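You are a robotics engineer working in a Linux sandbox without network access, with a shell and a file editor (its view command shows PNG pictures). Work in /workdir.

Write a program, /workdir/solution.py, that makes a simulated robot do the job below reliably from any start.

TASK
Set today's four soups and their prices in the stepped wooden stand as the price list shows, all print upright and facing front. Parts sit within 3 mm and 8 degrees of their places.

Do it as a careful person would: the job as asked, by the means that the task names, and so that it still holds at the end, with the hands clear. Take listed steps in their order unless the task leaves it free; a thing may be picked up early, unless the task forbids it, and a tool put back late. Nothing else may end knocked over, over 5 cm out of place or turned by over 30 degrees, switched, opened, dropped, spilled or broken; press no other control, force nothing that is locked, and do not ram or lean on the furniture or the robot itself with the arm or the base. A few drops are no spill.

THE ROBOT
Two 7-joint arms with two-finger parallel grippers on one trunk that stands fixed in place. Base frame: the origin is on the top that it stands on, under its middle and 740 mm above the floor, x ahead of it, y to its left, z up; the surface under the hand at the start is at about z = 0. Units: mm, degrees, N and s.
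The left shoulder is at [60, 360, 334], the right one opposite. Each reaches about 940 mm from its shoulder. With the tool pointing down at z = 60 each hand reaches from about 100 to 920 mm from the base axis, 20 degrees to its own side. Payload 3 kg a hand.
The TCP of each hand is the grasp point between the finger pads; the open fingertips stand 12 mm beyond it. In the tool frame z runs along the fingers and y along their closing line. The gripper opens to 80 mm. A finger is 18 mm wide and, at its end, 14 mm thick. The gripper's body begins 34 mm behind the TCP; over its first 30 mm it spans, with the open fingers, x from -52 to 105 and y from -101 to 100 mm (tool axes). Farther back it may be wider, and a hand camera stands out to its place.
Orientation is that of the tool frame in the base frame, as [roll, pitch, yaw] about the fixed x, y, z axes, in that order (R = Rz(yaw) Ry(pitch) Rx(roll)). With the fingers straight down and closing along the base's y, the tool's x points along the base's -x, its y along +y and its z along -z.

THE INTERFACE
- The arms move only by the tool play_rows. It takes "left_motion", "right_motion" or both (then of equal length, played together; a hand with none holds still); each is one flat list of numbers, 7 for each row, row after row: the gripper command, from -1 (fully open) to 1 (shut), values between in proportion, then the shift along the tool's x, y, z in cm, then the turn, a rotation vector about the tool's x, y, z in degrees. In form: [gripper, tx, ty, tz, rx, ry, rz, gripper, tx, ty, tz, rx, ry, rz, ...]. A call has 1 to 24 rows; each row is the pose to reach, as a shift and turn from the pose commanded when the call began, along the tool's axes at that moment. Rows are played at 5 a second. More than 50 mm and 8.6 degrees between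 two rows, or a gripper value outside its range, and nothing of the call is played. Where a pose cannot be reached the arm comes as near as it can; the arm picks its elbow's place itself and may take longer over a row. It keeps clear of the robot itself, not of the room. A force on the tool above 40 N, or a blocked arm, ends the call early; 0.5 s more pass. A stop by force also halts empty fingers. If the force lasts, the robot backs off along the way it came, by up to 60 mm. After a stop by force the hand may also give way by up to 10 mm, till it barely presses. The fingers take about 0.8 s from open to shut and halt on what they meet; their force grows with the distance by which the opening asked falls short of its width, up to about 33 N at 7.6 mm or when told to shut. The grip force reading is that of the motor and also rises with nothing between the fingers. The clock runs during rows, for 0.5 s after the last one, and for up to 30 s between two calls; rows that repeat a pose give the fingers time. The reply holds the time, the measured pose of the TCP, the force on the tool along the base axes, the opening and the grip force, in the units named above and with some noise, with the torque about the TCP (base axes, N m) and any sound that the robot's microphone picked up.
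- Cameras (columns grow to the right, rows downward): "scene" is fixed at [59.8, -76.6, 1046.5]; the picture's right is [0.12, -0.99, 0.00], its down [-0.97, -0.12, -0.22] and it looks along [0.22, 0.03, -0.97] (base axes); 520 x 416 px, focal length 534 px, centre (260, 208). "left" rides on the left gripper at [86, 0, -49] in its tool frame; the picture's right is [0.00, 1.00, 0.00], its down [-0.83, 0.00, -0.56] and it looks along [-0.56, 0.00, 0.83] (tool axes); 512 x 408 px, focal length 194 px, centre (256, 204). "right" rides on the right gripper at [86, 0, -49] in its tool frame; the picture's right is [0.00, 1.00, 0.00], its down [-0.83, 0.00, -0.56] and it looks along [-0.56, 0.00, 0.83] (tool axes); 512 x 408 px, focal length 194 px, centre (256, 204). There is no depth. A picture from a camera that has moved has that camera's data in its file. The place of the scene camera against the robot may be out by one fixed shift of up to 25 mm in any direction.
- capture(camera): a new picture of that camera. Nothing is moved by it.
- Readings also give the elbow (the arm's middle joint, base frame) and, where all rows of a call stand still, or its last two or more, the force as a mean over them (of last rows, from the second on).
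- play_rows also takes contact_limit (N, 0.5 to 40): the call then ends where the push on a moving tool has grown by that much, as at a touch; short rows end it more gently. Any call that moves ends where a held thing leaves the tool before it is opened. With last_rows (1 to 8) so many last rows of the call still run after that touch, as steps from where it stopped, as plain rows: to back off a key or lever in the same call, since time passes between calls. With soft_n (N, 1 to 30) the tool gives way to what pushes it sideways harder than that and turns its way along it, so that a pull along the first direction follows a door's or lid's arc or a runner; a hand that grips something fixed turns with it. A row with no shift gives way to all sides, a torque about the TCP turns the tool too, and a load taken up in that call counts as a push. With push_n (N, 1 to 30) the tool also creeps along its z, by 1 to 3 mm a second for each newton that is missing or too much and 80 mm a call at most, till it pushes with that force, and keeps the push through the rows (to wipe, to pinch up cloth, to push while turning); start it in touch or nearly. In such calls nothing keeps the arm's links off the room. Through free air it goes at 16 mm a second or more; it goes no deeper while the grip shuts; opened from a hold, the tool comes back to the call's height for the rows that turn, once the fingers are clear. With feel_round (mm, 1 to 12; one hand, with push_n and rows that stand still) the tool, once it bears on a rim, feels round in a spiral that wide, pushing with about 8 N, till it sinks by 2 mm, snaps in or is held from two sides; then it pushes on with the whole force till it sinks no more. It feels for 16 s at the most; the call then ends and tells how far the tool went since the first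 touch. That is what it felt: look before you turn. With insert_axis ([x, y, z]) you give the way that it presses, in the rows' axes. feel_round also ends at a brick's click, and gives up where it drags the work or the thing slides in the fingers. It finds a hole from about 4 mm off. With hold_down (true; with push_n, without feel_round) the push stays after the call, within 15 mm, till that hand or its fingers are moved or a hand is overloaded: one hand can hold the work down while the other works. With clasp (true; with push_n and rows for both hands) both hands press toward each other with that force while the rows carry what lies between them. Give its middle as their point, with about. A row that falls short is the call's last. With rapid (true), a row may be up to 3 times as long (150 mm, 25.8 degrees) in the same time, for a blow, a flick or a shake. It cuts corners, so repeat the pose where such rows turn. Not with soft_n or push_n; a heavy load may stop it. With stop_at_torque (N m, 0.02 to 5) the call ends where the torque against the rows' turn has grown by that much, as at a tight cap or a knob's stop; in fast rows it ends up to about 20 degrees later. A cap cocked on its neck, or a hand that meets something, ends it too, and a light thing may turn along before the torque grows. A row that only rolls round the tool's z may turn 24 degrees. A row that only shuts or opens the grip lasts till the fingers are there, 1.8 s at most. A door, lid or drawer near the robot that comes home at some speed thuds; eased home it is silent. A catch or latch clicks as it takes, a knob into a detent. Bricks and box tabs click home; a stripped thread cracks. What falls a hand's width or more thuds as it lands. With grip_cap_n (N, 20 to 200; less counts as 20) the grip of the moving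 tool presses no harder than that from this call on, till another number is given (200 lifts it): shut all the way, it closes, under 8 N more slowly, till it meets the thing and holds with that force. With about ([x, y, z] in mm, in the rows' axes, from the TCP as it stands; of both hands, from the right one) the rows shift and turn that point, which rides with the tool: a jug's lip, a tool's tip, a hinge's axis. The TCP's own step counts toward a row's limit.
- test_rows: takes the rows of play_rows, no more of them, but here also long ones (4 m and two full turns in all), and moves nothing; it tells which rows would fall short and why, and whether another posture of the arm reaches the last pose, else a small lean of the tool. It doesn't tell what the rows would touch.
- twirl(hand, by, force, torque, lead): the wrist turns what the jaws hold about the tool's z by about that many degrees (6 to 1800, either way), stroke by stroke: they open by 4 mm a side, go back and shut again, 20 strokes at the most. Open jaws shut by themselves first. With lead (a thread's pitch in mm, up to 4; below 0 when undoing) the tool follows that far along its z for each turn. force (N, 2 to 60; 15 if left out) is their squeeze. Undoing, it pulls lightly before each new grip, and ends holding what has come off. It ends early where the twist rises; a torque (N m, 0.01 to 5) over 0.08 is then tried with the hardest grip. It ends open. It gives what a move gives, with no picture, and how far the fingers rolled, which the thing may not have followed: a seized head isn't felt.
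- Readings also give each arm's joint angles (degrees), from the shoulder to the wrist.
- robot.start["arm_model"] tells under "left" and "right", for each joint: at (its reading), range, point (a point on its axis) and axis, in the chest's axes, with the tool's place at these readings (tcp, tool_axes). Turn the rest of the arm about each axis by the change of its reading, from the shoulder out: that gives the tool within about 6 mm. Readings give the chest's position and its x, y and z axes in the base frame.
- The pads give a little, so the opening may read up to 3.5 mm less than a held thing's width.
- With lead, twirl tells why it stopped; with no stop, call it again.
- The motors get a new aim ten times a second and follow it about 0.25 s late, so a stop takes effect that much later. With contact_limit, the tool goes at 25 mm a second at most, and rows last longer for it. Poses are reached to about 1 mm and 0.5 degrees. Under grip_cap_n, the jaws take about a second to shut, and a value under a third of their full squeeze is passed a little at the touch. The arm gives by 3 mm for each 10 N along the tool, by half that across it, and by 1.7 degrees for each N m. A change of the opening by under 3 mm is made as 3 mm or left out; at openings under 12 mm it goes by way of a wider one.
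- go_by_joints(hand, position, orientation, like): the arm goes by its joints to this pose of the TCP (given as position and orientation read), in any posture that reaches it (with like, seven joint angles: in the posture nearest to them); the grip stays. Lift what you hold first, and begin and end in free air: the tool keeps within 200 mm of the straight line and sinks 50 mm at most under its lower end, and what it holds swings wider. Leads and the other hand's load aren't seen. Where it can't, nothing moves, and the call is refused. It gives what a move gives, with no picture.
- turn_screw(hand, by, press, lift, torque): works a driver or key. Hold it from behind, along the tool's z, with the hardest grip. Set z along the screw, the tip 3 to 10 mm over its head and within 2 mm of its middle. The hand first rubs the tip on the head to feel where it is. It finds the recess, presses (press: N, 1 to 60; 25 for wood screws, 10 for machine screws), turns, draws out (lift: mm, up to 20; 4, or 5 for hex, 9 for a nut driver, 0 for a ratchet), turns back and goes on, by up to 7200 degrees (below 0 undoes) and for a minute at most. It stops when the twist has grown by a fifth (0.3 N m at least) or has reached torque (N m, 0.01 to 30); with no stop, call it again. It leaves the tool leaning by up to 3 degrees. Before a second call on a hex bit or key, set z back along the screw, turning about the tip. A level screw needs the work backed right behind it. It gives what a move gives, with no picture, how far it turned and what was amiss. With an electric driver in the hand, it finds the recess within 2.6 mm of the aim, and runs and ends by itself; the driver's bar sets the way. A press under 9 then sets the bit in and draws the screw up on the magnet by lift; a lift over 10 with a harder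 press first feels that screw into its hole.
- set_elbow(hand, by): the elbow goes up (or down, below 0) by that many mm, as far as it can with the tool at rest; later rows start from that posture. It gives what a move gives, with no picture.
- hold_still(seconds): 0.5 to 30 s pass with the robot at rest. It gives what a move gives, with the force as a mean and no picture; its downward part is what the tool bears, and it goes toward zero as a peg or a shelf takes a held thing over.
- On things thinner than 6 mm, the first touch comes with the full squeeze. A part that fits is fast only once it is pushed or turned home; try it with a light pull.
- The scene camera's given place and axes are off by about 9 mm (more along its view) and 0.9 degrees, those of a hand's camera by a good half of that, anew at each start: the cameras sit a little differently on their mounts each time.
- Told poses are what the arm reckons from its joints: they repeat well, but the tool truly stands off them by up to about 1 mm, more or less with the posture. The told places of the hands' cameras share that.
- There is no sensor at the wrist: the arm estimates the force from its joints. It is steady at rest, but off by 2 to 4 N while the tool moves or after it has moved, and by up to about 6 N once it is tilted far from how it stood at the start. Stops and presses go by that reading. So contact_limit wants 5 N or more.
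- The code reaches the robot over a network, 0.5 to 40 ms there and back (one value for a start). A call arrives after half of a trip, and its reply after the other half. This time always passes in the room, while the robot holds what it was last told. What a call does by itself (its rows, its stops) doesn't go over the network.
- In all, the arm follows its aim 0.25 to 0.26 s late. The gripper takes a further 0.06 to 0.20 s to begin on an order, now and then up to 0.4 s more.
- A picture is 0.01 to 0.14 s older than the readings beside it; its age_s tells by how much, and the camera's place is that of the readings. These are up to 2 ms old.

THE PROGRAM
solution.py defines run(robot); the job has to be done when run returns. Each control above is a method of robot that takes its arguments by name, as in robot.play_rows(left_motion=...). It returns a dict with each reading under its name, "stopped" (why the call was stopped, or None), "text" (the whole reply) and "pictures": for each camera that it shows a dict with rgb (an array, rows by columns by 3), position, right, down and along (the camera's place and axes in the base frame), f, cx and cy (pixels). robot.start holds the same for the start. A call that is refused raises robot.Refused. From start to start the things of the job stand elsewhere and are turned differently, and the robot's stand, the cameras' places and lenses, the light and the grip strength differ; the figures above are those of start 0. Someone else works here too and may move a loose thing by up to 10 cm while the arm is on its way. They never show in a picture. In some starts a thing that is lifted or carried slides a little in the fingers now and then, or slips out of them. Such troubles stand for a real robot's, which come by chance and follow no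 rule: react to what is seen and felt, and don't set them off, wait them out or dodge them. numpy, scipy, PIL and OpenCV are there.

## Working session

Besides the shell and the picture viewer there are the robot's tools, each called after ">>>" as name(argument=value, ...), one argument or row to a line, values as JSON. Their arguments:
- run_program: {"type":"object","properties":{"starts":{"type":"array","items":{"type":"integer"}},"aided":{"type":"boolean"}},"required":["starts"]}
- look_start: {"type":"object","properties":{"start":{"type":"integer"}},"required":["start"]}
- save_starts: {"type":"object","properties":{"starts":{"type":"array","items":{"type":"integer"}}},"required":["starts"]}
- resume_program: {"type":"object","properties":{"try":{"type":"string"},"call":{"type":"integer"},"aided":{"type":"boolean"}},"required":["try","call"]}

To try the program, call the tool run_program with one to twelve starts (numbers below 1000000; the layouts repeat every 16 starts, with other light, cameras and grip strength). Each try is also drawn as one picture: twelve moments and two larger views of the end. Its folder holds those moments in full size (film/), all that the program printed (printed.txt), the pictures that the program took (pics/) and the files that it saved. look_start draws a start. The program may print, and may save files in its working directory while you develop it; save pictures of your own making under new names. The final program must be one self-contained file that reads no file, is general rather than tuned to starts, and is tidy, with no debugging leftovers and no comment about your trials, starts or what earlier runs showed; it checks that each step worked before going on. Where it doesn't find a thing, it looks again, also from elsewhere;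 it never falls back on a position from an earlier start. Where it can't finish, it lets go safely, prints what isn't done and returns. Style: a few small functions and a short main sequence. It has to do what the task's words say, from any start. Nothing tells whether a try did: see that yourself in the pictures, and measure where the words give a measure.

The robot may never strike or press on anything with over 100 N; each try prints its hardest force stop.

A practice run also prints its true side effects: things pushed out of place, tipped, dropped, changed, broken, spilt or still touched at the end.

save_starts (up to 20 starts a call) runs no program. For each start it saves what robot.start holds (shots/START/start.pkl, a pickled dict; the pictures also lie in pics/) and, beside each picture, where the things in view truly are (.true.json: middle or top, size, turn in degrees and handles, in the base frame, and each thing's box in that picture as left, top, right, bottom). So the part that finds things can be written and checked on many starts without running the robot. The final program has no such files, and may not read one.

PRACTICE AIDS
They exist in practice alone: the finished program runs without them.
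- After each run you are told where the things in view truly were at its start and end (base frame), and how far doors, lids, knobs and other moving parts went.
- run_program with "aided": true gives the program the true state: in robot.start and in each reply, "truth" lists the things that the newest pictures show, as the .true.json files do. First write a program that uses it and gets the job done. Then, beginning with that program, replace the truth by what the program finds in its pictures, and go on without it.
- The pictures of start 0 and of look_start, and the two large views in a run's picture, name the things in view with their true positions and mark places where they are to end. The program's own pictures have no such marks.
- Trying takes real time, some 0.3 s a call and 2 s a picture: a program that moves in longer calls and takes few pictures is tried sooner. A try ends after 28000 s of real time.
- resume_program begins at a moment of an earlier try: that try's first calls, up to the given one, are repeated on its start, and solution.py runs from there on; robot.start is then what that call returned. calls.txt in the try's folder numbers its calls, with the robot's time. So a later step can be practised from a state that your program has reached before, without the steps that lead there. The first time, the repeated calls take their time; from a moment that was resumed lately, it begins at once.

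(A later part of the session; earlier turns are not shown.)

```bash
cd /workdir && cat src/a_geo.py src/b_arm.py src/c_see.py
```

```text
"""Sets the day's soups and prices in the stepped stand as the price list shows.

Lengths are in mm, angles in degrees, poses are 4 x 4 matrices in the base frame.
The frame of a part has x along its print, -y out of its front and z out of its top.
"""
import contextlib
import copy
import functools
import itertools
from types import SimpleNamespace

import cv2
import numpy as np
from scipy import ndimage
from scipy.optimize import linear_sum_assignment
from scipy.spatial.transform import Rotation


class Trouble(Exception):
    """A step did not work out."""


class NoWay(Trouble):
    """An arm cannot get somewhere; nothing was touched."""


# ------------------------------------------------------------------ geometry

def turn(axis, degrees):
    """Poses turned about the coordinate axis 0, 1 or 2."""
    a = np.radians(np.asarray(degrees, float))
    i, j = (axis + 1) % 3, (axis + 2) % 3
    t = np.tile(np.eye(4), a.shape + (1, 1))
    t[..., i, i] = t[..., j, j] = np.cos(a)
    t[..., j, i], t[..., i, j] = np.sin(a), -np.sin(a)
    return t


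def shift(x=0.0, y=0.0, z=0.0):
    t = np.eye(4)
    t[:3, 3] = x, y, z
    return t


def pose(position, axes):
    t = shift(*position)
    t[:3, :3] = axes
    return t


def twist(v):
    """The pose for a shift v[:3] and a rotation vector v[3:]."""
    return pose(v[:3], Rotation.from_rotvec(v[3:], degrees=True).as_matrix())


def between(a, b):
    """The shift and rotation vector that lead from pose a to pose b, in the axes of a."""
    t = inverse(a) @ b
    return np.r_[t[:3, 3], Rotation.from_matrix(t[:3, :3]).as_rotvec(degrees=True)]


def apply(t, points):
    return np.asarray(points, float) @ t[..., :3, :3].swapaxes(-1, -2) + (t[:3, 3] if t.ndim == 2 else t[..., None, :3, 3])


def unit(v):
    return v / np.maximum(norm(v, axis=-1, keepdims=True), 1e-9)


def box(x, y, z, frame=np.eye(4)):
    """A box, as its middle's pose and its half sizes, from its three ranges in a frame."""
    ranges = np.array([x, y, z], float)
    return frame @ shift(*ranges.mean(1)), np.ptp(ranges, axis=1) / 2


def stack(boxes):
    return np.array([b[0] for b in boxes]), np.array([b[1] for b in boxes])


def point_gaps(points, poses, halves):
    """Signed distances from points (..., n, 3) to boxes (..., m): shape (..., n, m)."""
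    offset = points[..., None, :, :] - poses[..., :, None, :3, 3]
    out = np.abs(offset @ poses[..., :3, :3]) - halves[:, None]
    return (norm(np.maximum(out, 0), axis=-1) + np.minimum(out.max(-1), 0)).swapaxes(-1, -2)


def box_gaps(poses, halves, obstacles, far=30.0):
    """For each set of moving boxes (n, k) the least gap of each box to the obstacles, up to far."""
    where, size = obstacles
    gaps = np.full(poses.shape[:2], far)
    rough = point_gaps(poses[..., :3, 3], where, size) - norm(halves, axis=1)[:, None]
    n, k, m = np.nonzero(rough < far)
    a, b = poses[n, k, :3, :3].swapaxes(1, 2), where[m, :3, :3].swapaxes(1, 2)
    crossed = np.cross(a[:, :, None], b[:, None]).reshape(-1, 9, 3)
    crossed = np.where(norm(crossed, axis=2, keepdims=True) > 1e-3, unit(crossed), a[:, :1])
    axes = np.concatenate([a, b, crossed], 1)
    apart = np.abs(axes @ (poses[n, k, :3, 3] - where[m, :3, 3])[..., None])
    apart -= np.abs(axes @ a.swapaxes(1, 2)) @ halves[k, :, None] + np.abs(axes @ b.swapaxes(1, 2)) @ size[m, :, None]
    np.minimum.at(gaps, (n, k), apart.max(1)[:, 0])
    return gaps


inverse, norm = np.linalg.inv, np.linalg.norm


# ------------------------------------------------------------------ the robot's body

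JOINT_AXES = 2, 1, 2, 1, 2, 1, 2
UPPER_ARM, FOREARM, WRIST = np.array([82.5, 0, 316]), np.array([-82.5, 0, 384]), np.array([-88.0, 0, 207])
LINK_BALLS = np.array([  # joint, middle, radius
    (0, 0, -62, 0, 64), (0, 0, 62, 0, 64), (2, 0, 0, 100, 64), (2, 0, 0, 170, 62), (2, 0, 0, 235, 62),
    (2, 45, 35, 285, 60), (3, 0, 52, 0, 60), (3, 0, -52, 0, 60), (3, -50, -30, 40, 60), (3, -82, 0, 100, 60),
    (3, -82, 0, 160, 60), (4, 0, 35, -170, 52), (4, 0, 72, -120, 40), (4, 0, 80, -65, 42), (4, 0, 70, 0, 56),
    (4, 0, 5, 0, 56), (5, -88, 0, -30, 52), (5, -88, 0, 20, 52), (6, 0, 0, 65, 50)], float)
UPPER_BALLS, FORE_BALLS, WRIST_BALLS = slice(0, 5), slice(9, 14), slice(14, None)
FOOT_BALLS = np.array([(0, 0, -325, 77), (0, 0, -270, 73), (0, 0, -205, 66), (0, 0, -140, 62), (0, 0, -75, 68)], float)
MAST_BALLS = np.array([(-0.205 * (z - 100), 0, z, 24) for z in range(120, 850, 30)]
                      + [(-130, 0, z, 110) for z in (940, 1040)], float)
MAST_BOXES = [box((-115, 74), (-30, 30), (80, 114)), box((-38, 38), (-38, 38), (0, 90))] \
    + [box((-51, 51), (-28, 28), (0, 52), turn(2, a)) for a in (0, 60, 120)]
TIP = 12.0
FINGERS, HAND_BOXES = 4, 10  # how many boxes stand for the fingers, and for the whole hand


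@functools.cache
def hand_boxes(opening):
    """The gripper and its camera in the tool frame."""
    inner = opening / 2
    tips = [box((-9, 9), (s * inner, s * (inner + 14)), (-12, TIP)) for s in (-1, 1)]
    roots = [box((-11, 11), (s * (inner + 4), s * (inner + 27)), (-36, -12)) for s in (-1, 1)]
    return tips + roots + [box((-22, 22), (-102, 102), (-60, -34)), box((-31, 31), (-102, 102), (-125, -55)),
                           box((-54, -25), (-24, 24), (-90, -45)), box((25, 70), (-10, 10), (-104, -68)),
                           box((64, 110), (-17, 17), (-90, -44)), box((-60, 60), (-90, 90), (-165, -115))]


def told_tool(reading, name):
    axes = Rotation.from_euler("xyz", reading[name + "_orientation"], degrees=True).as_matrix()
    return pose(reading[name + "_position"], axes)


def told_camera(shot):
    axes = np.array([shot["right"], shot["down"], shot["along"]], float).T
    return pose(shot["position"], Rotation.from_matrix(axes).as_matrix())


class Arm:
    """Kinematics of one arm, and the state of its hand."""

    def __init__(self, name, start):
        model = start["arm_model"][name]
        mirror = np.sign(model["axis"][0][2])
        self.name = name
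        self.shoulder = np.add(model["point"][0], start["chest position"])
        self.signs = np.array([mirror, 1] * 3 + [mirror])
        self.low, self.high = np.array(model["range"]).T
        self.rest = np.array([0, -38, 0, 62, 0, 100, 0.0])
        self.foot_balls = FOOT_BALLS + np.r_[self.shoulder, 0]
        foot = shift(*self.shoulder[:2])
        self.foot_boxes = [box((-160, 20), (-104, 104), (0, 20), foot), box((-150, 5), (-82, 82), (0, 115), foot)]
        shot = start["pictures"][name]
        self.mount = inverse(told_tool(start, name)) @ told_camera(shot)
        self.focal, self.mount_error, self.red_gain = shot["f"], np.eye(4), None
        self.opening, self.command, self.load = 80.0, -1.0, None
        self.lookouts, self.lookout_tools = self.downward_postures()

    def hand(self):
        """The boxes around the hand and what it holds, in the tool frame."""
        return hand_boxes(self.opening) + ([(self.load.in_hand, self.load.part.half)] if self.load else [])

    def frames(self, q):
        """The poses after each joint and of the tool, for postures (n, 7): shape (n, 8, 4, 4)."""
        steps = self.shoulder, (0, 0, 0), (0, 0, 0), UPPER_ARM, FOREARM, (0, 0, 0), (WRIST[0], 0, 0)
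        out = [np.eye(4)]
        for step, axis, angle in zip(steps, JOINT_AXES, (np.atleast_2d(q) * self.signs).T):
            out.append(out[-1] @ shift(*step) @ turn(axis, angle))
        return np.stack(out[1:] + [out[-1] @ shift(z=WRIST[2])], 1)

    def tool(self, q):
        return self.frames(q)[0, -1]

    def balls(self, frames):
        links = frames[:, LINK_BALLS[:, 0].astype(int)]
        return (links[..., :3, :3] @ LINK_BALLS[:, 1:4, None])[..., 0] + links[..., :3, 3]

    def slack(self, q):
        return np.minimum(q - self.low, self.high - q)

    def postures(self, tool, step=4.0):
        """All postures that give this tool pose, sampled along the last joint."""
        q7 = np.repeat(np.arange(self.low[6], self.high[6], step) * self.signs[6], 2)
        r6 = (tool @ turn(2, -q7))[:, :3, :3]
        wrist = tool[:3, 3] - r6 @ WRIST - self.shoulder
        a, b = norm(UPPER_ARM), norm(FOREARM)
        bend = np.arctan2(*UPPER_ARM[::2]) - np.arctan2(*FOREARM[::2])
        with np.errstate(invalid="ignore"):
            q4 = np.degrees(bend + np.arccos(((wrist ** 2).sum(1) - a * a - b * b) / (2 * a * b)))
            in4, in6 = turn(1, -q4)[:, :3, :3] @ UPPER_ARM + FOREARM, (wrist[:, None] @ r6)[:, 0]
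            q5 = np.degrees(np.arcsin(-in6[:, 1] / in4[:, 0]))
            q5[1::2] = 180 - q5[1::2]
            q6 = np.degrees(np.arctan2(in4[:, 0] * np.cos(np.radians(q5)), in4[:, 2]) - np.arctan2(in6[:, 0], in6[:, 2]))
            r3 = r6 @ (turn(1, -q6) @ turn(2, -q5) @ turn(1, -q4))[:, :3, :3]
            q1, q2, q3 = np.degrees([np.arctan2(r3[:, 1, 2], r3[:, 0, 2]), np.arccos(r3[:, 2, 2]),
                                     np.arctan2(r3[:, 2, 1], -r3[:, 2, 0])])
            q = np.r_[np.c_[q1, q2, q3, q4, q5, q6, q7], np.c_[q1 + 180, -q2, q3 + 180, q4, q5, q6, q7]] * self.signs
            q = (q - self.low) % 360 + self.low
            return q[self.slack(q).min(1) > 0]

    def follow(self, q, *tools):
        """The postures through which straight moves of the tool lead, or None where they can't."""
        path, goals = [np.array(q, float)], []
        for begin, end in zip((self.tool(q),) + tools, tools):
            way = between(begin, end)
            goals += [begin @ twist(way * part) for part in np.linspace(0, 1, 2 + int(max(norm(way[:3]) / 30, norm(way[3:]) / 8)))[1:]]
        for goal in goals:
            for _ in range(3):
                frames = self.frames(q)[0]
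                axes = frames[np.arange(7), :3, JOINT_AXES] * self.signs[:, None]
                jacobian = np.c_[np.radians(np.cross(axes, frames[7, :3, 3] - frames[:7, :3, 3])), axes].T
                error = (between(frames[7], goal).reshape(2, 3) @ frames[7, :3, :3].T).ravel()
                q = q + jacobian.T @ np.linalg.solve(jacobian @ jacobian.T + 1e-3 * np.eye(6), error)
            if self.slack(q).min() < 1 or np.abs(error).max() > 0.5 or np.abs(q - path[-1]).max() > 30:
                return None
            path.append(q)

    def strain(self, q):
        """How awkward postures are."""
        near_end = (np.maximum(18 - self.slack(q), 0) ** 2).sum(-1) / 4
        return near_end + np.abs(q) @ [0.15, 0.15, 0.25, 0, 0.35, 0, 0] + 2 * np.maximum(60 - q[..., 3], 0)

    def downward_postures(self):
        """Many postures with the hand over the table, to choose viewpoints from, and their tool poses."""
        random = np.random.default_rng(0)
        q = random.uniform([-75, -55, -35, 35, -45, -45, -195], [140, 75, 35, 168, 45, 45, 105], (260000, 7))
        q[:, 5] += 180 - q[:, 1] - q[:, 3]
        q = q[self.slack(q).min(1) > 5]
        tools = np.concatenate([self.frames(some)[:, -1] for some in np.array_split(q, 20)])
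        x, y, z = tools[:, :3, 3].T
        keep = (x > -80) & (x < 640) & (np.abs(y) < 680) & (z > 85) & (z < 520) & (random.uniform(size=len(q)) < (200 / z) ** 2)
        return q[keep], tools[keep]


# ------------------------------------------------------------------ seeing

TABLE_GREEN = 0.085  # the table's greenness once the colour cast is taken out
CELL, CHART_CORNER, CHART_SIZE = 2.0, np.array([-100.0, -800]), (450, 800)
CELLS = np.stack(np.meshgrid(*map(np.arange, CHART_SIZE)), -1) * CELL + CHART_CORNER


def greenness(red, green):
    return (green - red) / (green + red + 30)


def red_gain(red, green):
    """The factor on red that takes the colour cast out of a picture that mostly shows the table."""
    hue = greenness(red, green)
    table = np.abs(hue - np.percentile(hue[(hue > 0.04) & (hue < 0.16)], 70)) < 0.02
    red, green = np.median(red[table]), np.median(green[table])
    return float((green - TABLE_GREEN * (green + 30)) / (red * (1 + TABLE_GREEN)))


def blur(image, sigma):
    return cv2.GaussianBlur(np.asarray(image, np.float32), (0, 0), sigma)


class View:
    """A picture of a hand camera; balls are the parts of the robot that may stand in it."""

    def __init__(self, shot, arm, tool, balls):
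        self.told, self.arm, self.balls = told_camera(shot), arm, balls
        self.hand = [(tool @ where, half + 2) for where, half in hand_boxes(arm.opening)[:FINGERS + 2]]
        self.load = [(tool @ where, half + 3) for where, half in arm.hand()[HAND_BOXES:]]
        self.focal, self.centre = shot["f"], np.array([shot["cx"], shot["cy"]]) - 0.5
        self.size = np.array(shot["rgb"].shape[1::-1])
        red, green, blue = cv2.split(blur(shot["rgb"], 0.5))
        arm.red_gain = arm.red_gain or red_gain(red, green)
        self.green = greenness(red * arm.red_gain, green) / TABLE_GREEN
        self.grey = (red + green + blue) / 3
        self.grey /= self.grey.mean()
        plain = np.abs(self.green - 1.1) < 0.4
        self.shade = self.grey * (blur(plain, 9) + 1e-3) / (blur(self.grey * plain, 9) + 1e-3)
        self.table = np.min([self.green, 1.5 * self.shade - 0.3, 2 - 15 * greenness(green, blue)], 0)
        self.table[self.doubtful() | (blur(self.green > 1.9, 2) > 0.03)] = 0

    @property
    def camera(self):
        return self.told @ self.arm.mount_error

    def project(self, points, camera=None):
        local = apply(inverse(self.camera if camera is None else camera), points)
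        return self.centre + self.focal * local[..., :2] / np.maximum(local[..., 2:], 1e-3)

    def sample(self, image, pixels):
        return ndimage.map_coordinates(image, [pixels[..., 1], pixels[..., 0]], order=1)

    def sees(self, points, boxes=()):
        """Which points lie in the picture and are hidden neither by the robot nor by these boxes."""
        pixels = self.project(points)
        seen = ((pixels > 3) & (pixels < self.size - 4)).all(-1)
        seen[seen] = ~hidden(self.camera[:3, 3], points[seen], self.hand + list(boxes), self.balls)
        return seen

    def sharpness(self, corners, boxes):
        """How finely the picture shows these rectangles; 0 for those that are partly hidden."""
        sharp = sharpness(self.camera[None], self.focal, corners, self.size[1] / 2)[0]
        return sharp * self.sees(probes(corners), boxes).all(1)

    def doubtful(self):
        """The pixels that may show the robot, or show the table too coarsely."""
        pixels, eye = np.stack(np.meshgrid(*[np.arange(2, size, 4) for size in self.size]), -1), self.camera[:3, 3]
        ends = apply(self.camera, 650 * np.dstack([(pixels - self.centre) / self.focal, np.ones(pixels.shape[:2])]))
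        hand, body = (hidden(eye, ends.reshape(-1, 3), *screens).reshape(pixels.shape[:2])
                      for screens in ((self.hand + self.load,), (MAST_BOXES, self.balls)))
        mask = cv2.dilate(np.uint8(hand), np.ones((7, 7))) | body | (ends[..., 2] > 0) | (unit(ends - eye)[..., 2] > -0.4)
        return cv2.resize(mask, self.size.tolist(), interpolation=cv2.INTER_NEAREST) > 0

    def flattened(self, image, plane, corner, step, size):
        """An image as it appears on the x-y plane of a pose, in a grid from a corner on."""
        lens = np.array([[self.focal, 0, self.centre[0]], [0, self.focal, self.centre[1]], [0, 0, 1]])
        grid = np.array([[step, 0, corner[0]], [0, step, corner[1]], [0, 0, 0], [0, 0, 1]])
        return cv2.warpPerspective(image, lens @ (inverse(self.camera) @ plane)[:3] @ grid, size,
                                   flags=cv2.INTER_LINEAR | cv2.WARP_INVERSE_MAP)

    def chart(self, image, height):
        return self.flattened(np.float32(image), shift(z=height), CHART_CORNER, CELL, CHART_SIZE)

    def patch(self, face, half):
        """The grey picture of a rectangle, at two pixels a millimetre."""
        return self.flattened(self.grey, face, 0.25 - np.array(half), 0.5, (int(4 * half[0]), int(4 * half[1])))


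def hidden(eye, points, boxes, balls=()):
    """Which points are hidden from the eye by boxes or balls."""
    rays, (poses, halves) = points - eye, stack(boxes)
    begin, along = (eye - poses[:, None, :3, 3]) @ poses[:, :3, :3], rays @ poses[:, :3, :3] + 1e-9
    a, b = (-halves[:, None] - begin) / along, (halves[:, None] - begin) / along
    enter, leave = np.minimum(a, b).max(2), np.maximum(a, b).min(2)
    blocked = ((enter < leave) & (enter > 0) & (enter < 1 - 1.5 / norm(rays, axis=1))).any(0)
    if len(balls):
        ahead = unit(rays) @ (balls[:, :3] - eye).T
        aside = ((balls[:, :3] - eye) ** 2).sum(1) - ahead ** 2
        blocked |= ((aside < balls[:, 3] ** 2) & (ahead > 0) & (ahead < norm(rays, axis=1)[:, None])).any(1)
    return blocked


def find_rectangles(chart, half, yaw_step, least):
    """Yields the level poses at which a rectangle is filled in a chart while its rim is not, best first."""
    reach = int((norm(half) + 8) / CELL)
    spots = (np.stack(np.meshgrid(*[np.arange(-reach, reach + 1)] * 2), -1) * CELL)
    scores, yaws = np.zeros(chart.shape, np.float32), np.zeros(chart.shape)
    for yaw in np.arange(0, 180, yaw_step):
        out = (np.abs(spots @ turn(2, yaw)[:2, :2]) - half).max(-1)
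        inside, rim = out < -1, (out > 1.5) & (out < 8)
        score = cv2.filter2D(chart, -1, inside / inside.sum() - rim / rim.sum(), borderType=cv2.BORDER_CONSTANT)
        yaws[score > scores], scores = yaw, np.maximum(score, scores)
    while scores.max() > least:
        best = np.unravel_index(scores.argmax(), scores.shape)
        found = shift(*CELLS[best]) @ turn(2, yaws[best])
        yield found, scores[best]
        scores[covered([(found, np.array(half))], 7)] = 0


def covered(boxes, margin):
    """The cells of a chart under these boxes."""
    mask = np.zeros(CHART_SIZE[::-1], np.uint8)
    for where, half in boxes:
        half = np.r_[half + margin, 0][:3]
        corners = apply(where, half * list(itertools.product((-1, 1), repeat=3)))[:, :2]
        cv2.fillConvexPoly(mask, cv2.convexHull(np.int32((corners - CHART_CORNER) / CELL + 0.5)), 1)
    return mask > 0


def outline(corners, spacing, inset=2.0):
    """Points along a line of corners, each with its direction: shape (n, 2, 3)."""
    corners, out = np.array(corners, float), []
    for a, b in zip(corners[:-1], corners[1:]):
        length = norm(b - a)
        out += [(a + unit(b - a) * s, unit(b - a)) for s in np.linspace(inset, length - inset, 1 + int(length / spacing))]
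    return np.array(out)


def rectangle(x, y, z, spacing):
    """The outline of a level rectangle, anticlockwise seen from above."""
    return outline([(x[i], y[j], z) for i, j in ((0, 0), (1, 0), (1, 1), (0, 1), (0, 0))], spacing)


def find_edges(view, image, edges, reach, least):
    """Search across model edges for a rise of the image to their left; gives pixels, normals and which were found."""
    pixels = view.project(edges[:, 0])
    along = unit(view.project(edges[:, 0] + 0.5 * edges[:, 1]) - pixels)
    normals = np.c_[along[:, 1], -along[:, 0]]
    steps = np.arange(-reach - 1, reach + 1.01, 0.5)
    lines = pixels[:, None] + steps[:, None] * normals[:, None]
    profile = np.mean([view.sample(image, lines + s * along[:, None]) for s in (-1, 0, 1)], 0)
    rise, steps = (profile[:, 2:] - profile[:, :-2]), steps[1:-1]
    peaks = (rise[:, 1:-1] >= rise[:, :-2]) & (rise[:, 1:-1] > rise[:, 2:]) & (rise[:, 1:-1] > least)
    best = 1 + (peaks * np.sqrt(np.abs(rise[:, 1:-1])) * np.exp(-(steps[1:-1] / reach) ** 2)).argmax(1)
    a, b, c = (rise[np.arange(len(best)), best + k] for k in (-1, 0, 1))
    offset = steps[best] + 0.25 * np.clip((a - c) / np.minimum(a - 2 * b + c, -1e-9), -1, 1)
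    return pixels + offset[:, None] * normals, normals, peaks.any(1)


def fit(where, spread, views, model, reaches, arms=()):
    """Fit a pose, and the camera mounts of these arms, to the edges in the views.

    spread tells how far each of the pose's six freedoms may be off. model(view, pose) lists the visible edges
    as (image, edges in the thing's frame, least rise). Gives the pose and the share of edges that agree with it.
    """
    spread = np.r_[np.maximum(spread, 1e-4), np.tile([5, 5, 5, 0.6, 0.6, 0.6], len(arms))]
    x = np.r_[np.zeros(6), *[between(np.eye(4), arm.mount_error) for arm in arms]]

    def misses(x, matches):
        mounts = {arm: twist(x[6 * i + 6:6 * i + 12]) for i, arm in enumerate(arms)}
        placed = where @ twist(x[:6])
        return np.concatenate([((view.project(apply(placed, points), view.told @ mounts.get(view.arm, view.arm.mount_error))
                                 - pixels) * normals).sum(1) for view, points, pixels, normals in matches])

    for reach in reaches:
        placed, matches, count = where @ twist(x[:6]), [], 0
        for view in views:
            zoom = np.clip(view.focal / apply(inverse(view.camera), placed[:3, 3])[2], 1, 2)
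            for image, edges, least in model(view, placed):
                if len(edges):
                    moved = np.stack([apply(placed, edges[:, 0]), edges[:, 1] @ placed[:3, :3].T], 1)
                    pixels, normals, found = find_edges(view, image, moved, round(reach * zoom), least)
                    matches.append((view, edges[found, 0], pixels[found], normals[found] / zoom))
                    count += len(edges)
        if sum(len(match[1]) for match in matches) < 6:
            return placed, 0.0
        miss = misses(x, matches)
        slopes = np.array([(misses(x + 0.01 * e, matches) - miss) / 0.01 for e in np.eye(len(x))]).T
        step = np.zeros(len(x))
        for scale in np.geomspace(reach, max(reach / 5, 0.4), 6):
            weights = 1 / (1 + ((miss + slopes @ step) / scale) ** 2) ** 2
            step = -np.linalg.solve(slopes.T * weights @ slopes + np.diag(spread ** -2),
                                    slopes.T * weights @ miss + x / spread ** 2)
        x += step
        for i, arm in enumerate(arms):
            arm.mount_error = twist(x[6 * i + 6:6 * i + 12])
    return where @ twist(x[:6]), (np.abs(miss + slopes @ step) < 1).sum() / count


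def rectangles(frames, half):
    """The corners of rectangles in the x-y planes of these poses."""
    return apply(frames, np.array([(-1, -1, 0), (1, -1, 0), (1, 1, 0), (-1, 1, 0)]) * np.r_[half, 0])


def probes(corners):
    """Points spread over rectangles (m, 4, 3)."""
    return np.concatenate([corners, (corners + np.roll(corners, 1, 1)) / 2, corners.mean(1, keepdims=True)], 1)


def sharpness(cameras, focal, corners, lowest):
    """Pixels a millimetre, in their worst direction, on rectangles (m, 4, 3) for cameras (n, 4, 4).

    It is 0 for those that face away, leave the picture or reach below the row lowest, counted from its middle.
    """
    local = (corners.reshape(-1, 3) - cameras[:, None, :3, 3]) @ cameras[:, :3, :3]
    pixels = (focal * local[..., :2] / np.maximum(local[..., 2:], 1e-3)).reshape(len(cameras), -1, 4, 2)
    inside = ((pixels > (-243, -191)) & (pixels < (243, lowest))).all((2, 3))
    u, v = [(pixels[:, :, a] + pixels[:, :, 2] - pixels[:, :, 0] - pixels[:, :, b])
            / (2 * norm(corners[:, a] - corners[:, 0], axis=1)[:, None]) for a, b in ((1, 3), (3, 1))]
    area = u[..., 1] * v[..., 0] - u[..., 0] * v[..., 1]
    total = (u ** 2 + v ** 2).sum(-1) / 2 + 1e-9
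    return inside * np.maximum(area, 0) / np.sqrt(total + np.sqrt(np.maximum(total ** 2 - area ** 2, 0)))
```

```bash
cd /workdir && cat src/d_stand.py src/e_parts.py src/f_world.py
```

```text
# ------------------------------------------------------------------ the stand and the price list

BLOCK, BAR = np.array([12.0, 8, 18]), np.array([62.5, 8, 18])  # half sizes
STAND_HALF, POCKET_DEPTH = np.array([151.0, 100]), 9.0
STEP_FRONTS, STEP_TOPS = np.array([-100.0, -50, 0, 50]), np.array([22.0, 42, 62, 82])
POCKET_X, POCKET_Y = (-78.8, 25.0, 55.0, 97.9, 127.9), STEP_FRONTS + 17.1
POCKET_RIMS = [(63.5, 9.0, 0.0)] + [(12.7, 8.7, 1.2)] * 4  # half sizes, and the depth of the chamfer
STEP_EDGES = np.concatenate([rectangle((-151.5, 151.5), (y - 0.4, y + 50.4), z, 8) for y, z in zip(STEP_FRONTS, STEP_TOPS)])
POCKET_EDGES = np.concatenate([rectangle((x - a, x + a), (y + b, y - b), z - chamfer, 5)
                               for y, z in zip(POCKET_Y, STEP_TOPS) for x, (a, b, chamfer) in zip(POCKET_X, POCKET_RIMS)])
LIST_LEAN = 60.0  # the list's frame lies in its plane, at the table, with y up the sheet
LINE_Y, FIELD_X = (55.6, 106.7, 157.8, 209.0), (-103.7, 32.7, 71.8, 128.6, 168.0)
LINE_EDGES = np.concatenate([rectangle((-198.5, 198.5), (y - 24, y + 24), 0, 12) for y in LINE_Y])
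HEADING_EDGES = rectangle((-198.5, 198.5), (257, 300), 0, 12)


def stand_boxes(stand):
    return [box((-STAND_HALF[0], STAND_HALF[0]), (y, STAND_HALF[1]), (0, z), stand) for y, z in zip(STEP_FRONTS, STEP_TOPS)]


def stand_model(things=(), pockets=True):
    """The stand's edges for fit(): its outline against the table and the pockets' rims."""
    def model(view, stand):
        steps, eye = stand_boxes(stand), view.camera[:3, 3]
        screens = steps + list(things) + MAST_BOXES + view.load
        beside = apply(stand, STEP_EDGES[:, 0] + 3 * np.cross(STEP_EDGES[:, 1], [0, 0, 1]))
        behind = eye + (beside - eye) * eye[2] / (eye[2] - beside[:, 2:])
        free = view.sees(apply(stand, STEP_EDGES[:, 0]), screens) & ~hidden(eye, behind, steps)
        rims = view.sees(apply(shift(z=1.2) @ stand, POCKET_EDGES[:, 0]), screens) & pockets
        return [(-view.green, STEP_EDGES[free], 0.25), (view.grey, POCKET_EDGES[rims], 0.03)]
    return model


def find_stand(views, bare):
    """The pose of the stand, from where the views show wood and never the bare table."""
    wood = sum(view.chart(view.green < -0.8, 20) for view in views)
    wood /= sum(view.chart(view.grey > 0, 20) for view in views) + 1e-3
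    for rough, _ in find_rectangles(np.minimum(2 * wood, 1 - bare), STAND_HALF, 4, 0.3):
        fits = [fit(rough @ turn(2, flip), [20, 20, 0, 0, 0, 5], views, stand_model(pockets=False), [10, 7, 5, 3])[0]
                for flip in (0, 180)]
        return max((fit(where, [5, 5, 0, 0, 0, 2], views, stand_model(), [3, 2]) for where in fits), key=lambda f: f[1])[0]


def list_model(view, board):
    """The list's edges for fit(): those of its orange lines and of its green heading."""
    return [(image, edges[view.sees(apply(board, edges[:, 0]))], 0.3)
            for image, edges in ((-view.green, LINE_EDGES), (view.green, HEADING_EDGES))]


def find_list(views):
    """The rough pose of the price list, from the colours of its heading, its lines and its margins."""
    places = np.array([shift(x, y) for x in range(380, 640, 8) for y in range(-350, 350, 10)])
    boards = (places[:, None] @ turn(2, np.arange(-110, -69, 4)) @ turn(0, LIST_LEAN)).reshape(-1, 4, 4)
    marks = [(2, 20, [(x, 278, 0) for x in (-190, -165, -140, 140, 165, 190)]),
             (-20, -0.8, [(x, y + 10, 0) for x in (-192, -14, 10, 100, 191) for y in LINE_Y]),
             (-0.7, 0.6, [(x, y, 0) for x in (-170, -100, -35, 72, 168) for y in LINE_Y[::3] + (20, 245)])]
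    scores = sum(np.prod([view.sample(blur((view.green > low) & (view.green < high), 2), view.project(apply(boards, spots))).mean(1)
                          for low, high, spots in marks], 0) for view in views)
    return boards[scores.argmax()] if scores.max() > 0.03 else None


def read_list(view, board):
    """The print that belongs in each pocket, by step and place; an orange field stays empty."""
    wanted = {}
    for (step, y), (place, x) in itertools.product(enumerate(LINE_Y), enumerate(FIELD_X)):
        field, half = board @ shift(x, y), (13, 17.5) if place else (80, 17.5)
        if np.median(view.flattened(view.green, field, -np.array(half), half[1] / 4, (6, 9))) > -0.7:
            wanted[step, place] = glyph(ink(view.patch(field, half)))
    return wanted


def is_name(patch):
    return patch.shape[1] > 2 * patch.shape[0]


def ink(patch):
    """How much each pixel stands out of its row: dark for a name, bright for a digit."""
    ground = cv2.morphologyEx(patch, cv2.MORPH_CLOSE if is_name(patch) else cv2.MORPH_OPEN, np.ones((1, 61)))
    return np.abs(patch - ground) / (ground if is_name(patch) else patch.max() + 0.15)


def extent(profile, gap):
    """The middle and the length of the longest stretch in which a profile is high, but for short gaps."""
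    high = np.flatnonzero(profile >= 0.35 * np.percentile(profile, 95))
    run = max(np.split(high, np.flatnonzero(np.diff(high) > gap) + 1), key=len)
    return (run[0] + run[-1]) / 2, run[-1] - run[0] + 1


def glyph(inked):
    """Print cut out by its own middle and size, so that prints of any size can be compared."""
    inked = np.maximum(inked - np.percentile(inked, 8, axis=0), 0)
    inked = np.float32(np.minimum(inked / (np.percentile(inked, 98) + 1e-6), 1))
    gaps = (20, 1) if is_name(inked) else (1, 1)
    middle, lengths = np.transpose([extent(np.percentile(inked, 92, axis=axis), gaps[axis]) for axis in (0, 1)])
    size, steps = ((160, 24), lengths / (144, 19)) if is_name(inked) else ((24, 32), lengths[[1, 1]] / 26)
    cut = np.c_[np.diag(steps), middle - steps * (np.array(size) - 1) / 2]
    return cv2.warpAffine(inked, cut, size, flags=cv2.INTER_LINEAR | cv2.WARP_INVERSE_MAP)


def likeness(a, b):
    """The correlation of two prints, once they are laid over each other and made equally sharp."""
    if a.shape != b.shape:
        return 0.0
    warp = np.eye(2, 3, dtype=np.float32)
    try:
        warp = cv2.findTransformECC(a, b, warp, cv2.MOTION_AFFINE, (cv2.TERM_CRITERIA_COUNT, 8, 0), None, 5)[1]
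    except cv2.error:
        pass
    if np.abs(warp[:, :2] - np.eye(2)).max() < 0.2:
        b = cv2.warpAffine(b, warp, a.shape[::-1], flags=cv2.INTER_LINEAR | cv2.WARP_INVERSE_MAP)
    return max(np.corrcoef(blur(a, one).ravel(), blur(b, other).ravel())[0, 1]
               for one, other in ((0.5, 0.5), (1, 0.5), (1.5, 0.5), (0.5, 1), (0.5, 1.5)))


# ------------------------------------------------------------------ the bars and blocks

FRONT, BACK, TOP, BOTTOM = range(4)
FACE_TURNS = np.array([turn(0, 90), turn(2, 180) @ turn(0, 90), turn(0, 0), turn(0, 180),
                       turn(2, 90) @ turn(0, 90), turn(2, -90) @ turn(0, 90)])
TELLING, LEGIBLE = 0.45, 0.9  # pixels a millimetre that tell print from none, and one print from another
UPRIGHT, FLAT, ON_END = turn(0, 0), turn(0, -90), turn(1, 90)


class Part:
    """A name bar or a number block."""

    def __init__(self, half, where):
        self.half, self.pose, self.bar = half, where, half[0] > 30
        self.sizes = np.abs(half @ FACE_TURNS[:, :3, :3]).round(3)
        self.faces = np.array([face @ shift(z=size[2]) for face, size in zip(FACE_TURNS, self.sizes)])
        self.edges = [outline(rectangles(face, size[:2])[[0, 1, 2, 3, 0]], 4) for face, size in zip(self.faces, self.sizes)]
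        self.print, self.sharp = None, np.zeros(4)
        self.home, self.handled, self.reachable = where, False, False

    @property
    def box(self):
        return self.pose, self.half

    def label(self, face):
        """The pose and half sizes of the field on a face that may bear print."""
        blank = 3.5 if face in (FRONT, BACK) and self.sharp[BOTTOM] else 0
        return self.pose @ self.faces[face] @ shift(y=blank), self.sizes[face, :2] - (8 if self.bar else 2.5, 2 + blank)

    def model(self, screens):
        """The part's edges for fit(): its outline, and the rim of the face that the light falls on."""
        def model(view, where):
            eye, lit, found = apply(inverse(where), view.camera[:3, 3]), (FACE_TURNS[:, :3, 2] @ where[2, :3]).argmax(), []
            for face, edges in enumerate(self.edges):
                if apply(inverse(self.faces[face]), eye)[2] > 0:
                    outward = np.cross(edges[:, 1], FACE_TURNS[face, :3, 2])
                    crease = ((eye - edges[:, 0]) * outward).sum(1) > 0
                    bright = (crease | self.bar) & (face == lit)
                    seen = view.sees(apply(where, edges[:, 0]), screens)
                    found += [(edges[seen & bright], edges[seen & ~bright & ~crease])]
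            if not found:
                return []
            rim, outer = map(np.concatenate, zip(*found))
            return [(view.grey, rim, 0.03), (-np.abs(view.green), outer, 0.1) if self.bar else (-view.grey, outer, 0.06)]
        return model

    def has_its_colour(self, views, screens):
        """Whether these views show black where a block should be, or cream where a bar should be."""
        points, colours = apply(self.pose, np.array(list(itertools.product((-0.6, 0, 0.6), repeat=3))) * self.half), []
        for view in views:
            pixels = view.project(points[view.sees(points, screens)])
            colours += zip(view.sample(view.green, pixels), view.sample(view.shade, pixels))
        (least_green, shade), (green, _) = np.percentile(colours or [(1, 1)], [15, 50], axis=0)
        return least_green > -0.8 and green < 0.65 and (shade > 0.5 if self.bar else shade < 0.65)

    def settle(self, views, screens, reaches=(5, 3, 2)):
        """Fit the pose of a part that rests on the table; gives the share of its edges that agree."""
        level = np.abs(self.pose[2, :3])
        self.pose, share = fit(self.pose, np.r_[6 * (1 - level), 15 * level], views, self.model(screens), reaches)
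        return share

    def is_there(self, views, screens):
        views, probe = clearest(views, self.pose[:3, 3], screens), copy.copy(self)
        return probe.settle(views, screens) > 0.5 and coincide(self, probe) and self.has_its_colour(views, screens)

    def refit(self, views, screens):
        """Fit the pose anew in the clearest views; until the part is read, it may also turn out to lie otherwise."""
        if self.settle(clearest(views, self.pose[:3, 3], screens), screens) < 0.85 and self.sharp[FRONT] < LEGIBLE:
            level = self.pose[:3, np.abs(self.pose[2, :3]).argmin() if not self.bar else 0]
            other, _ = best_part(shift(*self.pose[:2, 3]) @ turn(2, np.degrees(np.arctan2(level[1], level[0]))), self.half, views, screens)
            if not coincide(self, other):
                self.pose, self.sharp, self.print = other.pose, other.sharp, None

    def study(self, views, screens):
        """Turn the part's frame so that its front and top are the printed faces, and keep the print of its front."""
        def best_look(face):
            sharp = [view.sharpness(rectangles(*self.label(face))[None], screens)[0] for view in views]
            return max(sharp), views[np.argmax(sharp)]

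        for pair, flip in (((TOP, BOTTOM), turn(1, 180)), ((FRONT, BACK), turn(2, 180))):
            (sharp, view), face = max(((best_look(face), face) for face in pair), key=lambda look: look[0][0])
            if sharp > max(TELLING, self.sharp[pair[1]]):
                self.sharp[pair[1]] = sharp
                if (np.percentile(ink(view.patch(*self.label(face))), 93) > (0.14 if self.bar else 0.3)) != (face == pair[0]):
                    self.pose, self.sharp[FRONT] = self.pose @ flip, 0
        sharp, view = best_look(FRONT)
        if self.sharp[BACK] and sharp > max(TELLING, self.sharp[FRONT]):
            alone = copy.copy(self)
            alone.settle([view], screens, (2, 2))
            self.sharp[FRONT], self.print = sharp, glyph(ink(view.patch(*alone.label(FRONT))))

    def unread(self):
        """The faces that still have to be looked at, each with how finely it was seen."""
        faces = ([FRONT] if self.sharp[BACK] else [FRONT, BACK]) + ([] if self.sharp[BOTTOM] else [TOP, BOTTOM])
        return [(rectangles(*self.label(face)), self.sharp[face]) for face in faces if self.sharp[face] < LEGIBLE]


def resting(spot, half, attitude):
    """The pose of a part that rests in this attitude on a level spot."""
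    return spot @ shift(z=np.abs(attitude[2, :3]) @ half) @ attitude


def clearest(views, point, screens, count=4):
    """The nearest views that show a point."""
    showing = [view for view in views if view.sees(point[None], screens)[0]]
    return sorted(showing, key=lambda view: norm(view.camera[:3, 3] - point))[:count]


def best_part(spot, half, views, screens):
    """The part on a spot that fits the views best, with the share of its edges that agree."""
    views, fits = clearest(views, spot[:3, 3] + [0, 0, 16], screens), []
    for attitude, yaw in itertools.product((UPRIGHT, FLAT, ON_END), (0, 45, 90, 135)):
        if half is BLOCK or (yaw == 0 and attitude is not ON_END):
            part = Part(half, resting(spot @ turn(2, yaw), half, attitude))
            fits.append((part, part.settle(views, screens)))
    return max(fits, key=lambda pair: pair[1])


def bare_chart(views, heights):
    """How surely each cell is bare, because some view saw the table through it at one of these heights."""
    return np.clip(2 * np.max([view.chart(view.table, z) for view in views for z in heights], 0) - 0.8, 0, 1)


def find_parts(views, screens):
    """The parts that explain the small things on the table, other than these screens."""
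    parts, disc = [], cv2.getStructuringElement(cv2.MORPH_ELLIPSE, (27, 27))
    for half, heights, footprint in ((BAR, (3, 18, 33), (63, 9)), (BAR, (3, 13), (63, 19)),
                                     (BLOCK, (3, 18, 33), (13, 9)), (BLOCK, (3, 13), (17, 11))):
        small = cv2.morphologyEx(1 - bare_chart(views, heights), cv2.MORPH_TOPHAT, disc)
        small[covered([part.box for part in parts] + screens[len(MAST_BOXES):], 6)] = 0
        for spot, _ in find_rectangles(small, footprint, 4 if half is BAR else 15, 0.45):
            part, share = best_part(spot, half, views, screens + [other.box for other in parts])
            if share > 0.5 and part.has_its_colour(clearest(views, part.pose[:3, 3], screens), screens):
                parts.append(part)
    return parts


# ------------------------------------------------------------------ what is known of the room

FAR = 1500.0
PROP_HEIGHT, STAND_HEIGHT = 52.0, STEP_TOPS[-1] - POCKET_DEPTH + 2 * BLOCK[2]


def slab(height):
    return box((-FAR, FAR), (-FAR, FAR), (-FAR, height))


def walls(far, right, left):
    """The table, the walls at its far and left edges, the neighbour's things to its right and the unseen room behind."""
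    return [slab(0), box((far - 15, FAR), (-FAR, FAR), (0, FAR)), box((-FAR, FAR), (left - 15, FAR), (0, FAR)),
            box((-FAR, FAR), (-FAR, right - 90), (0, 330)), box((-FAR, -330), (-FAR, FAR), (0, FAR))]


def list_box(board):
    return box((-214, 214), (0, 314), (-170, 0), board)


class World:
    """The things found so far, and the pictures since anything was last found to have moved."""

    def __init__(self):
        self.stand = self.board = self.edges = None
        self.settled = False
        self.wanted, self.placed, self.parts, self.clutter, self.views, self.failures = {}, {}, [], [], [], []

    def pocket(self, place):
        """The pose of a part that sits in a pocket."""
        step, column = place
        return self.stand @ shift(POCKET_X[column], POCKET_Y[step], STEP_TOPS[step] - POCKET_DEPTH + BLOCK[2])

    def contents(self, without=None):
        """The loose and the placed parts, as boxes."""
        return [part.box for part in self.parts if part is not without] \
            + [(self.pocket(place), part.half) for place, part in self.placed.items() if part is not without]

    def screens(self, without=None):
        """The boxes that can block a view."""
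        return MAST_BOXES + self.contents(without) + (stand_boxes(self.stand) + [list_box(self.board)] if self.edges else [])

    def obstacles(self, without=None):
        return walls(*self.edges) + self.screens(without) + self.clutter

    def hazards(self):
        """What a quick move stays out of: also the space into which someone may have moved things."""
        if not self.edges:
            return walls(695, -560, 545) + MAST_BOXES + [slab(250), box((400, FAR), (-FAR, FAR), (0, 290))]
        near_stand = box(*np.outer(STAND_HALF + 100, (-1, 1)), (0, STAND_HEIGHT), self.stand)
        return walls(*self.edges) + MAST_BOXES + [slab(PROP_HEIGHT + 8), near_stand, list_box(self.board)] + self.contents()

    def check_stand(self, view):
        """Make sure that the stand is still in its place, if this view shows enough of it."""
        spots = np.array([self.pocket(place) @ shift(z=POCKET_DEPTH - BLOCK[2]) for place in self.wanted])
        if (view.sharpness(rectangles(spots, BLOCK[:2]), MAST_BOXES + stand_boxes(self.stand)) > 0.4).sum() > 3 \
                and fit(self.stand, [3, 3, 0, 0, 0, 1], [view], stand_model(self.contents()), [3, 2])[1] < 0.45:
            raise Trouble("the stand has been moved")

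    def measure_table(self):
        bare = cv2.morphologyEx(np.uint8(bare_chart(self.views, [0]) > 0.5), cv2.MORPH_OPEN, np.ones((9, 9)))
        pieces, _ = ndimage.label(bare)
        x, y = CELLS[(pieces > 0) & (np.bincount(pieces.ravel())[pieces] > 10000)].T
        self.edges = np.percentile(x, 99.9), *np.percentile(y, [0.05, 99.95])

    def unexplained(self, arms):
        """The cells of the table that are neither bare nor under something known."""
        far, right, left = self.edges
        cells = (bare_chart(self.views, (3, 13)) < 0.5) & ~covered(self.screens(), 6)
        for arm in arms:
            cells &= ~covered(arm.foot_boxes, 6) & (norm(CELLS - arm.shoulder[:2], axis=2) > FOOT_BALLS[0, 3] + 6)
        cells &= covered([box((-50, far), (right, left), (0, 1))], -8)
        return cv2.morphologyEx(np.uint8(cells), cv2.MORPH_OPEN, np.ones((4, 4))) > 0


def tiles(cells, size):
    """For each square of a grid that holds some of these cells, the least and the greatest of them."""
    spots = CELLS[cells]
    _, tile = np.unique(spots // size, axis=0, return_inverse=True)
    return [(spots[tile == i].min(0) - 1, spots[tile == i].max(0) + 1) for i in np.unique(tile)]
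```

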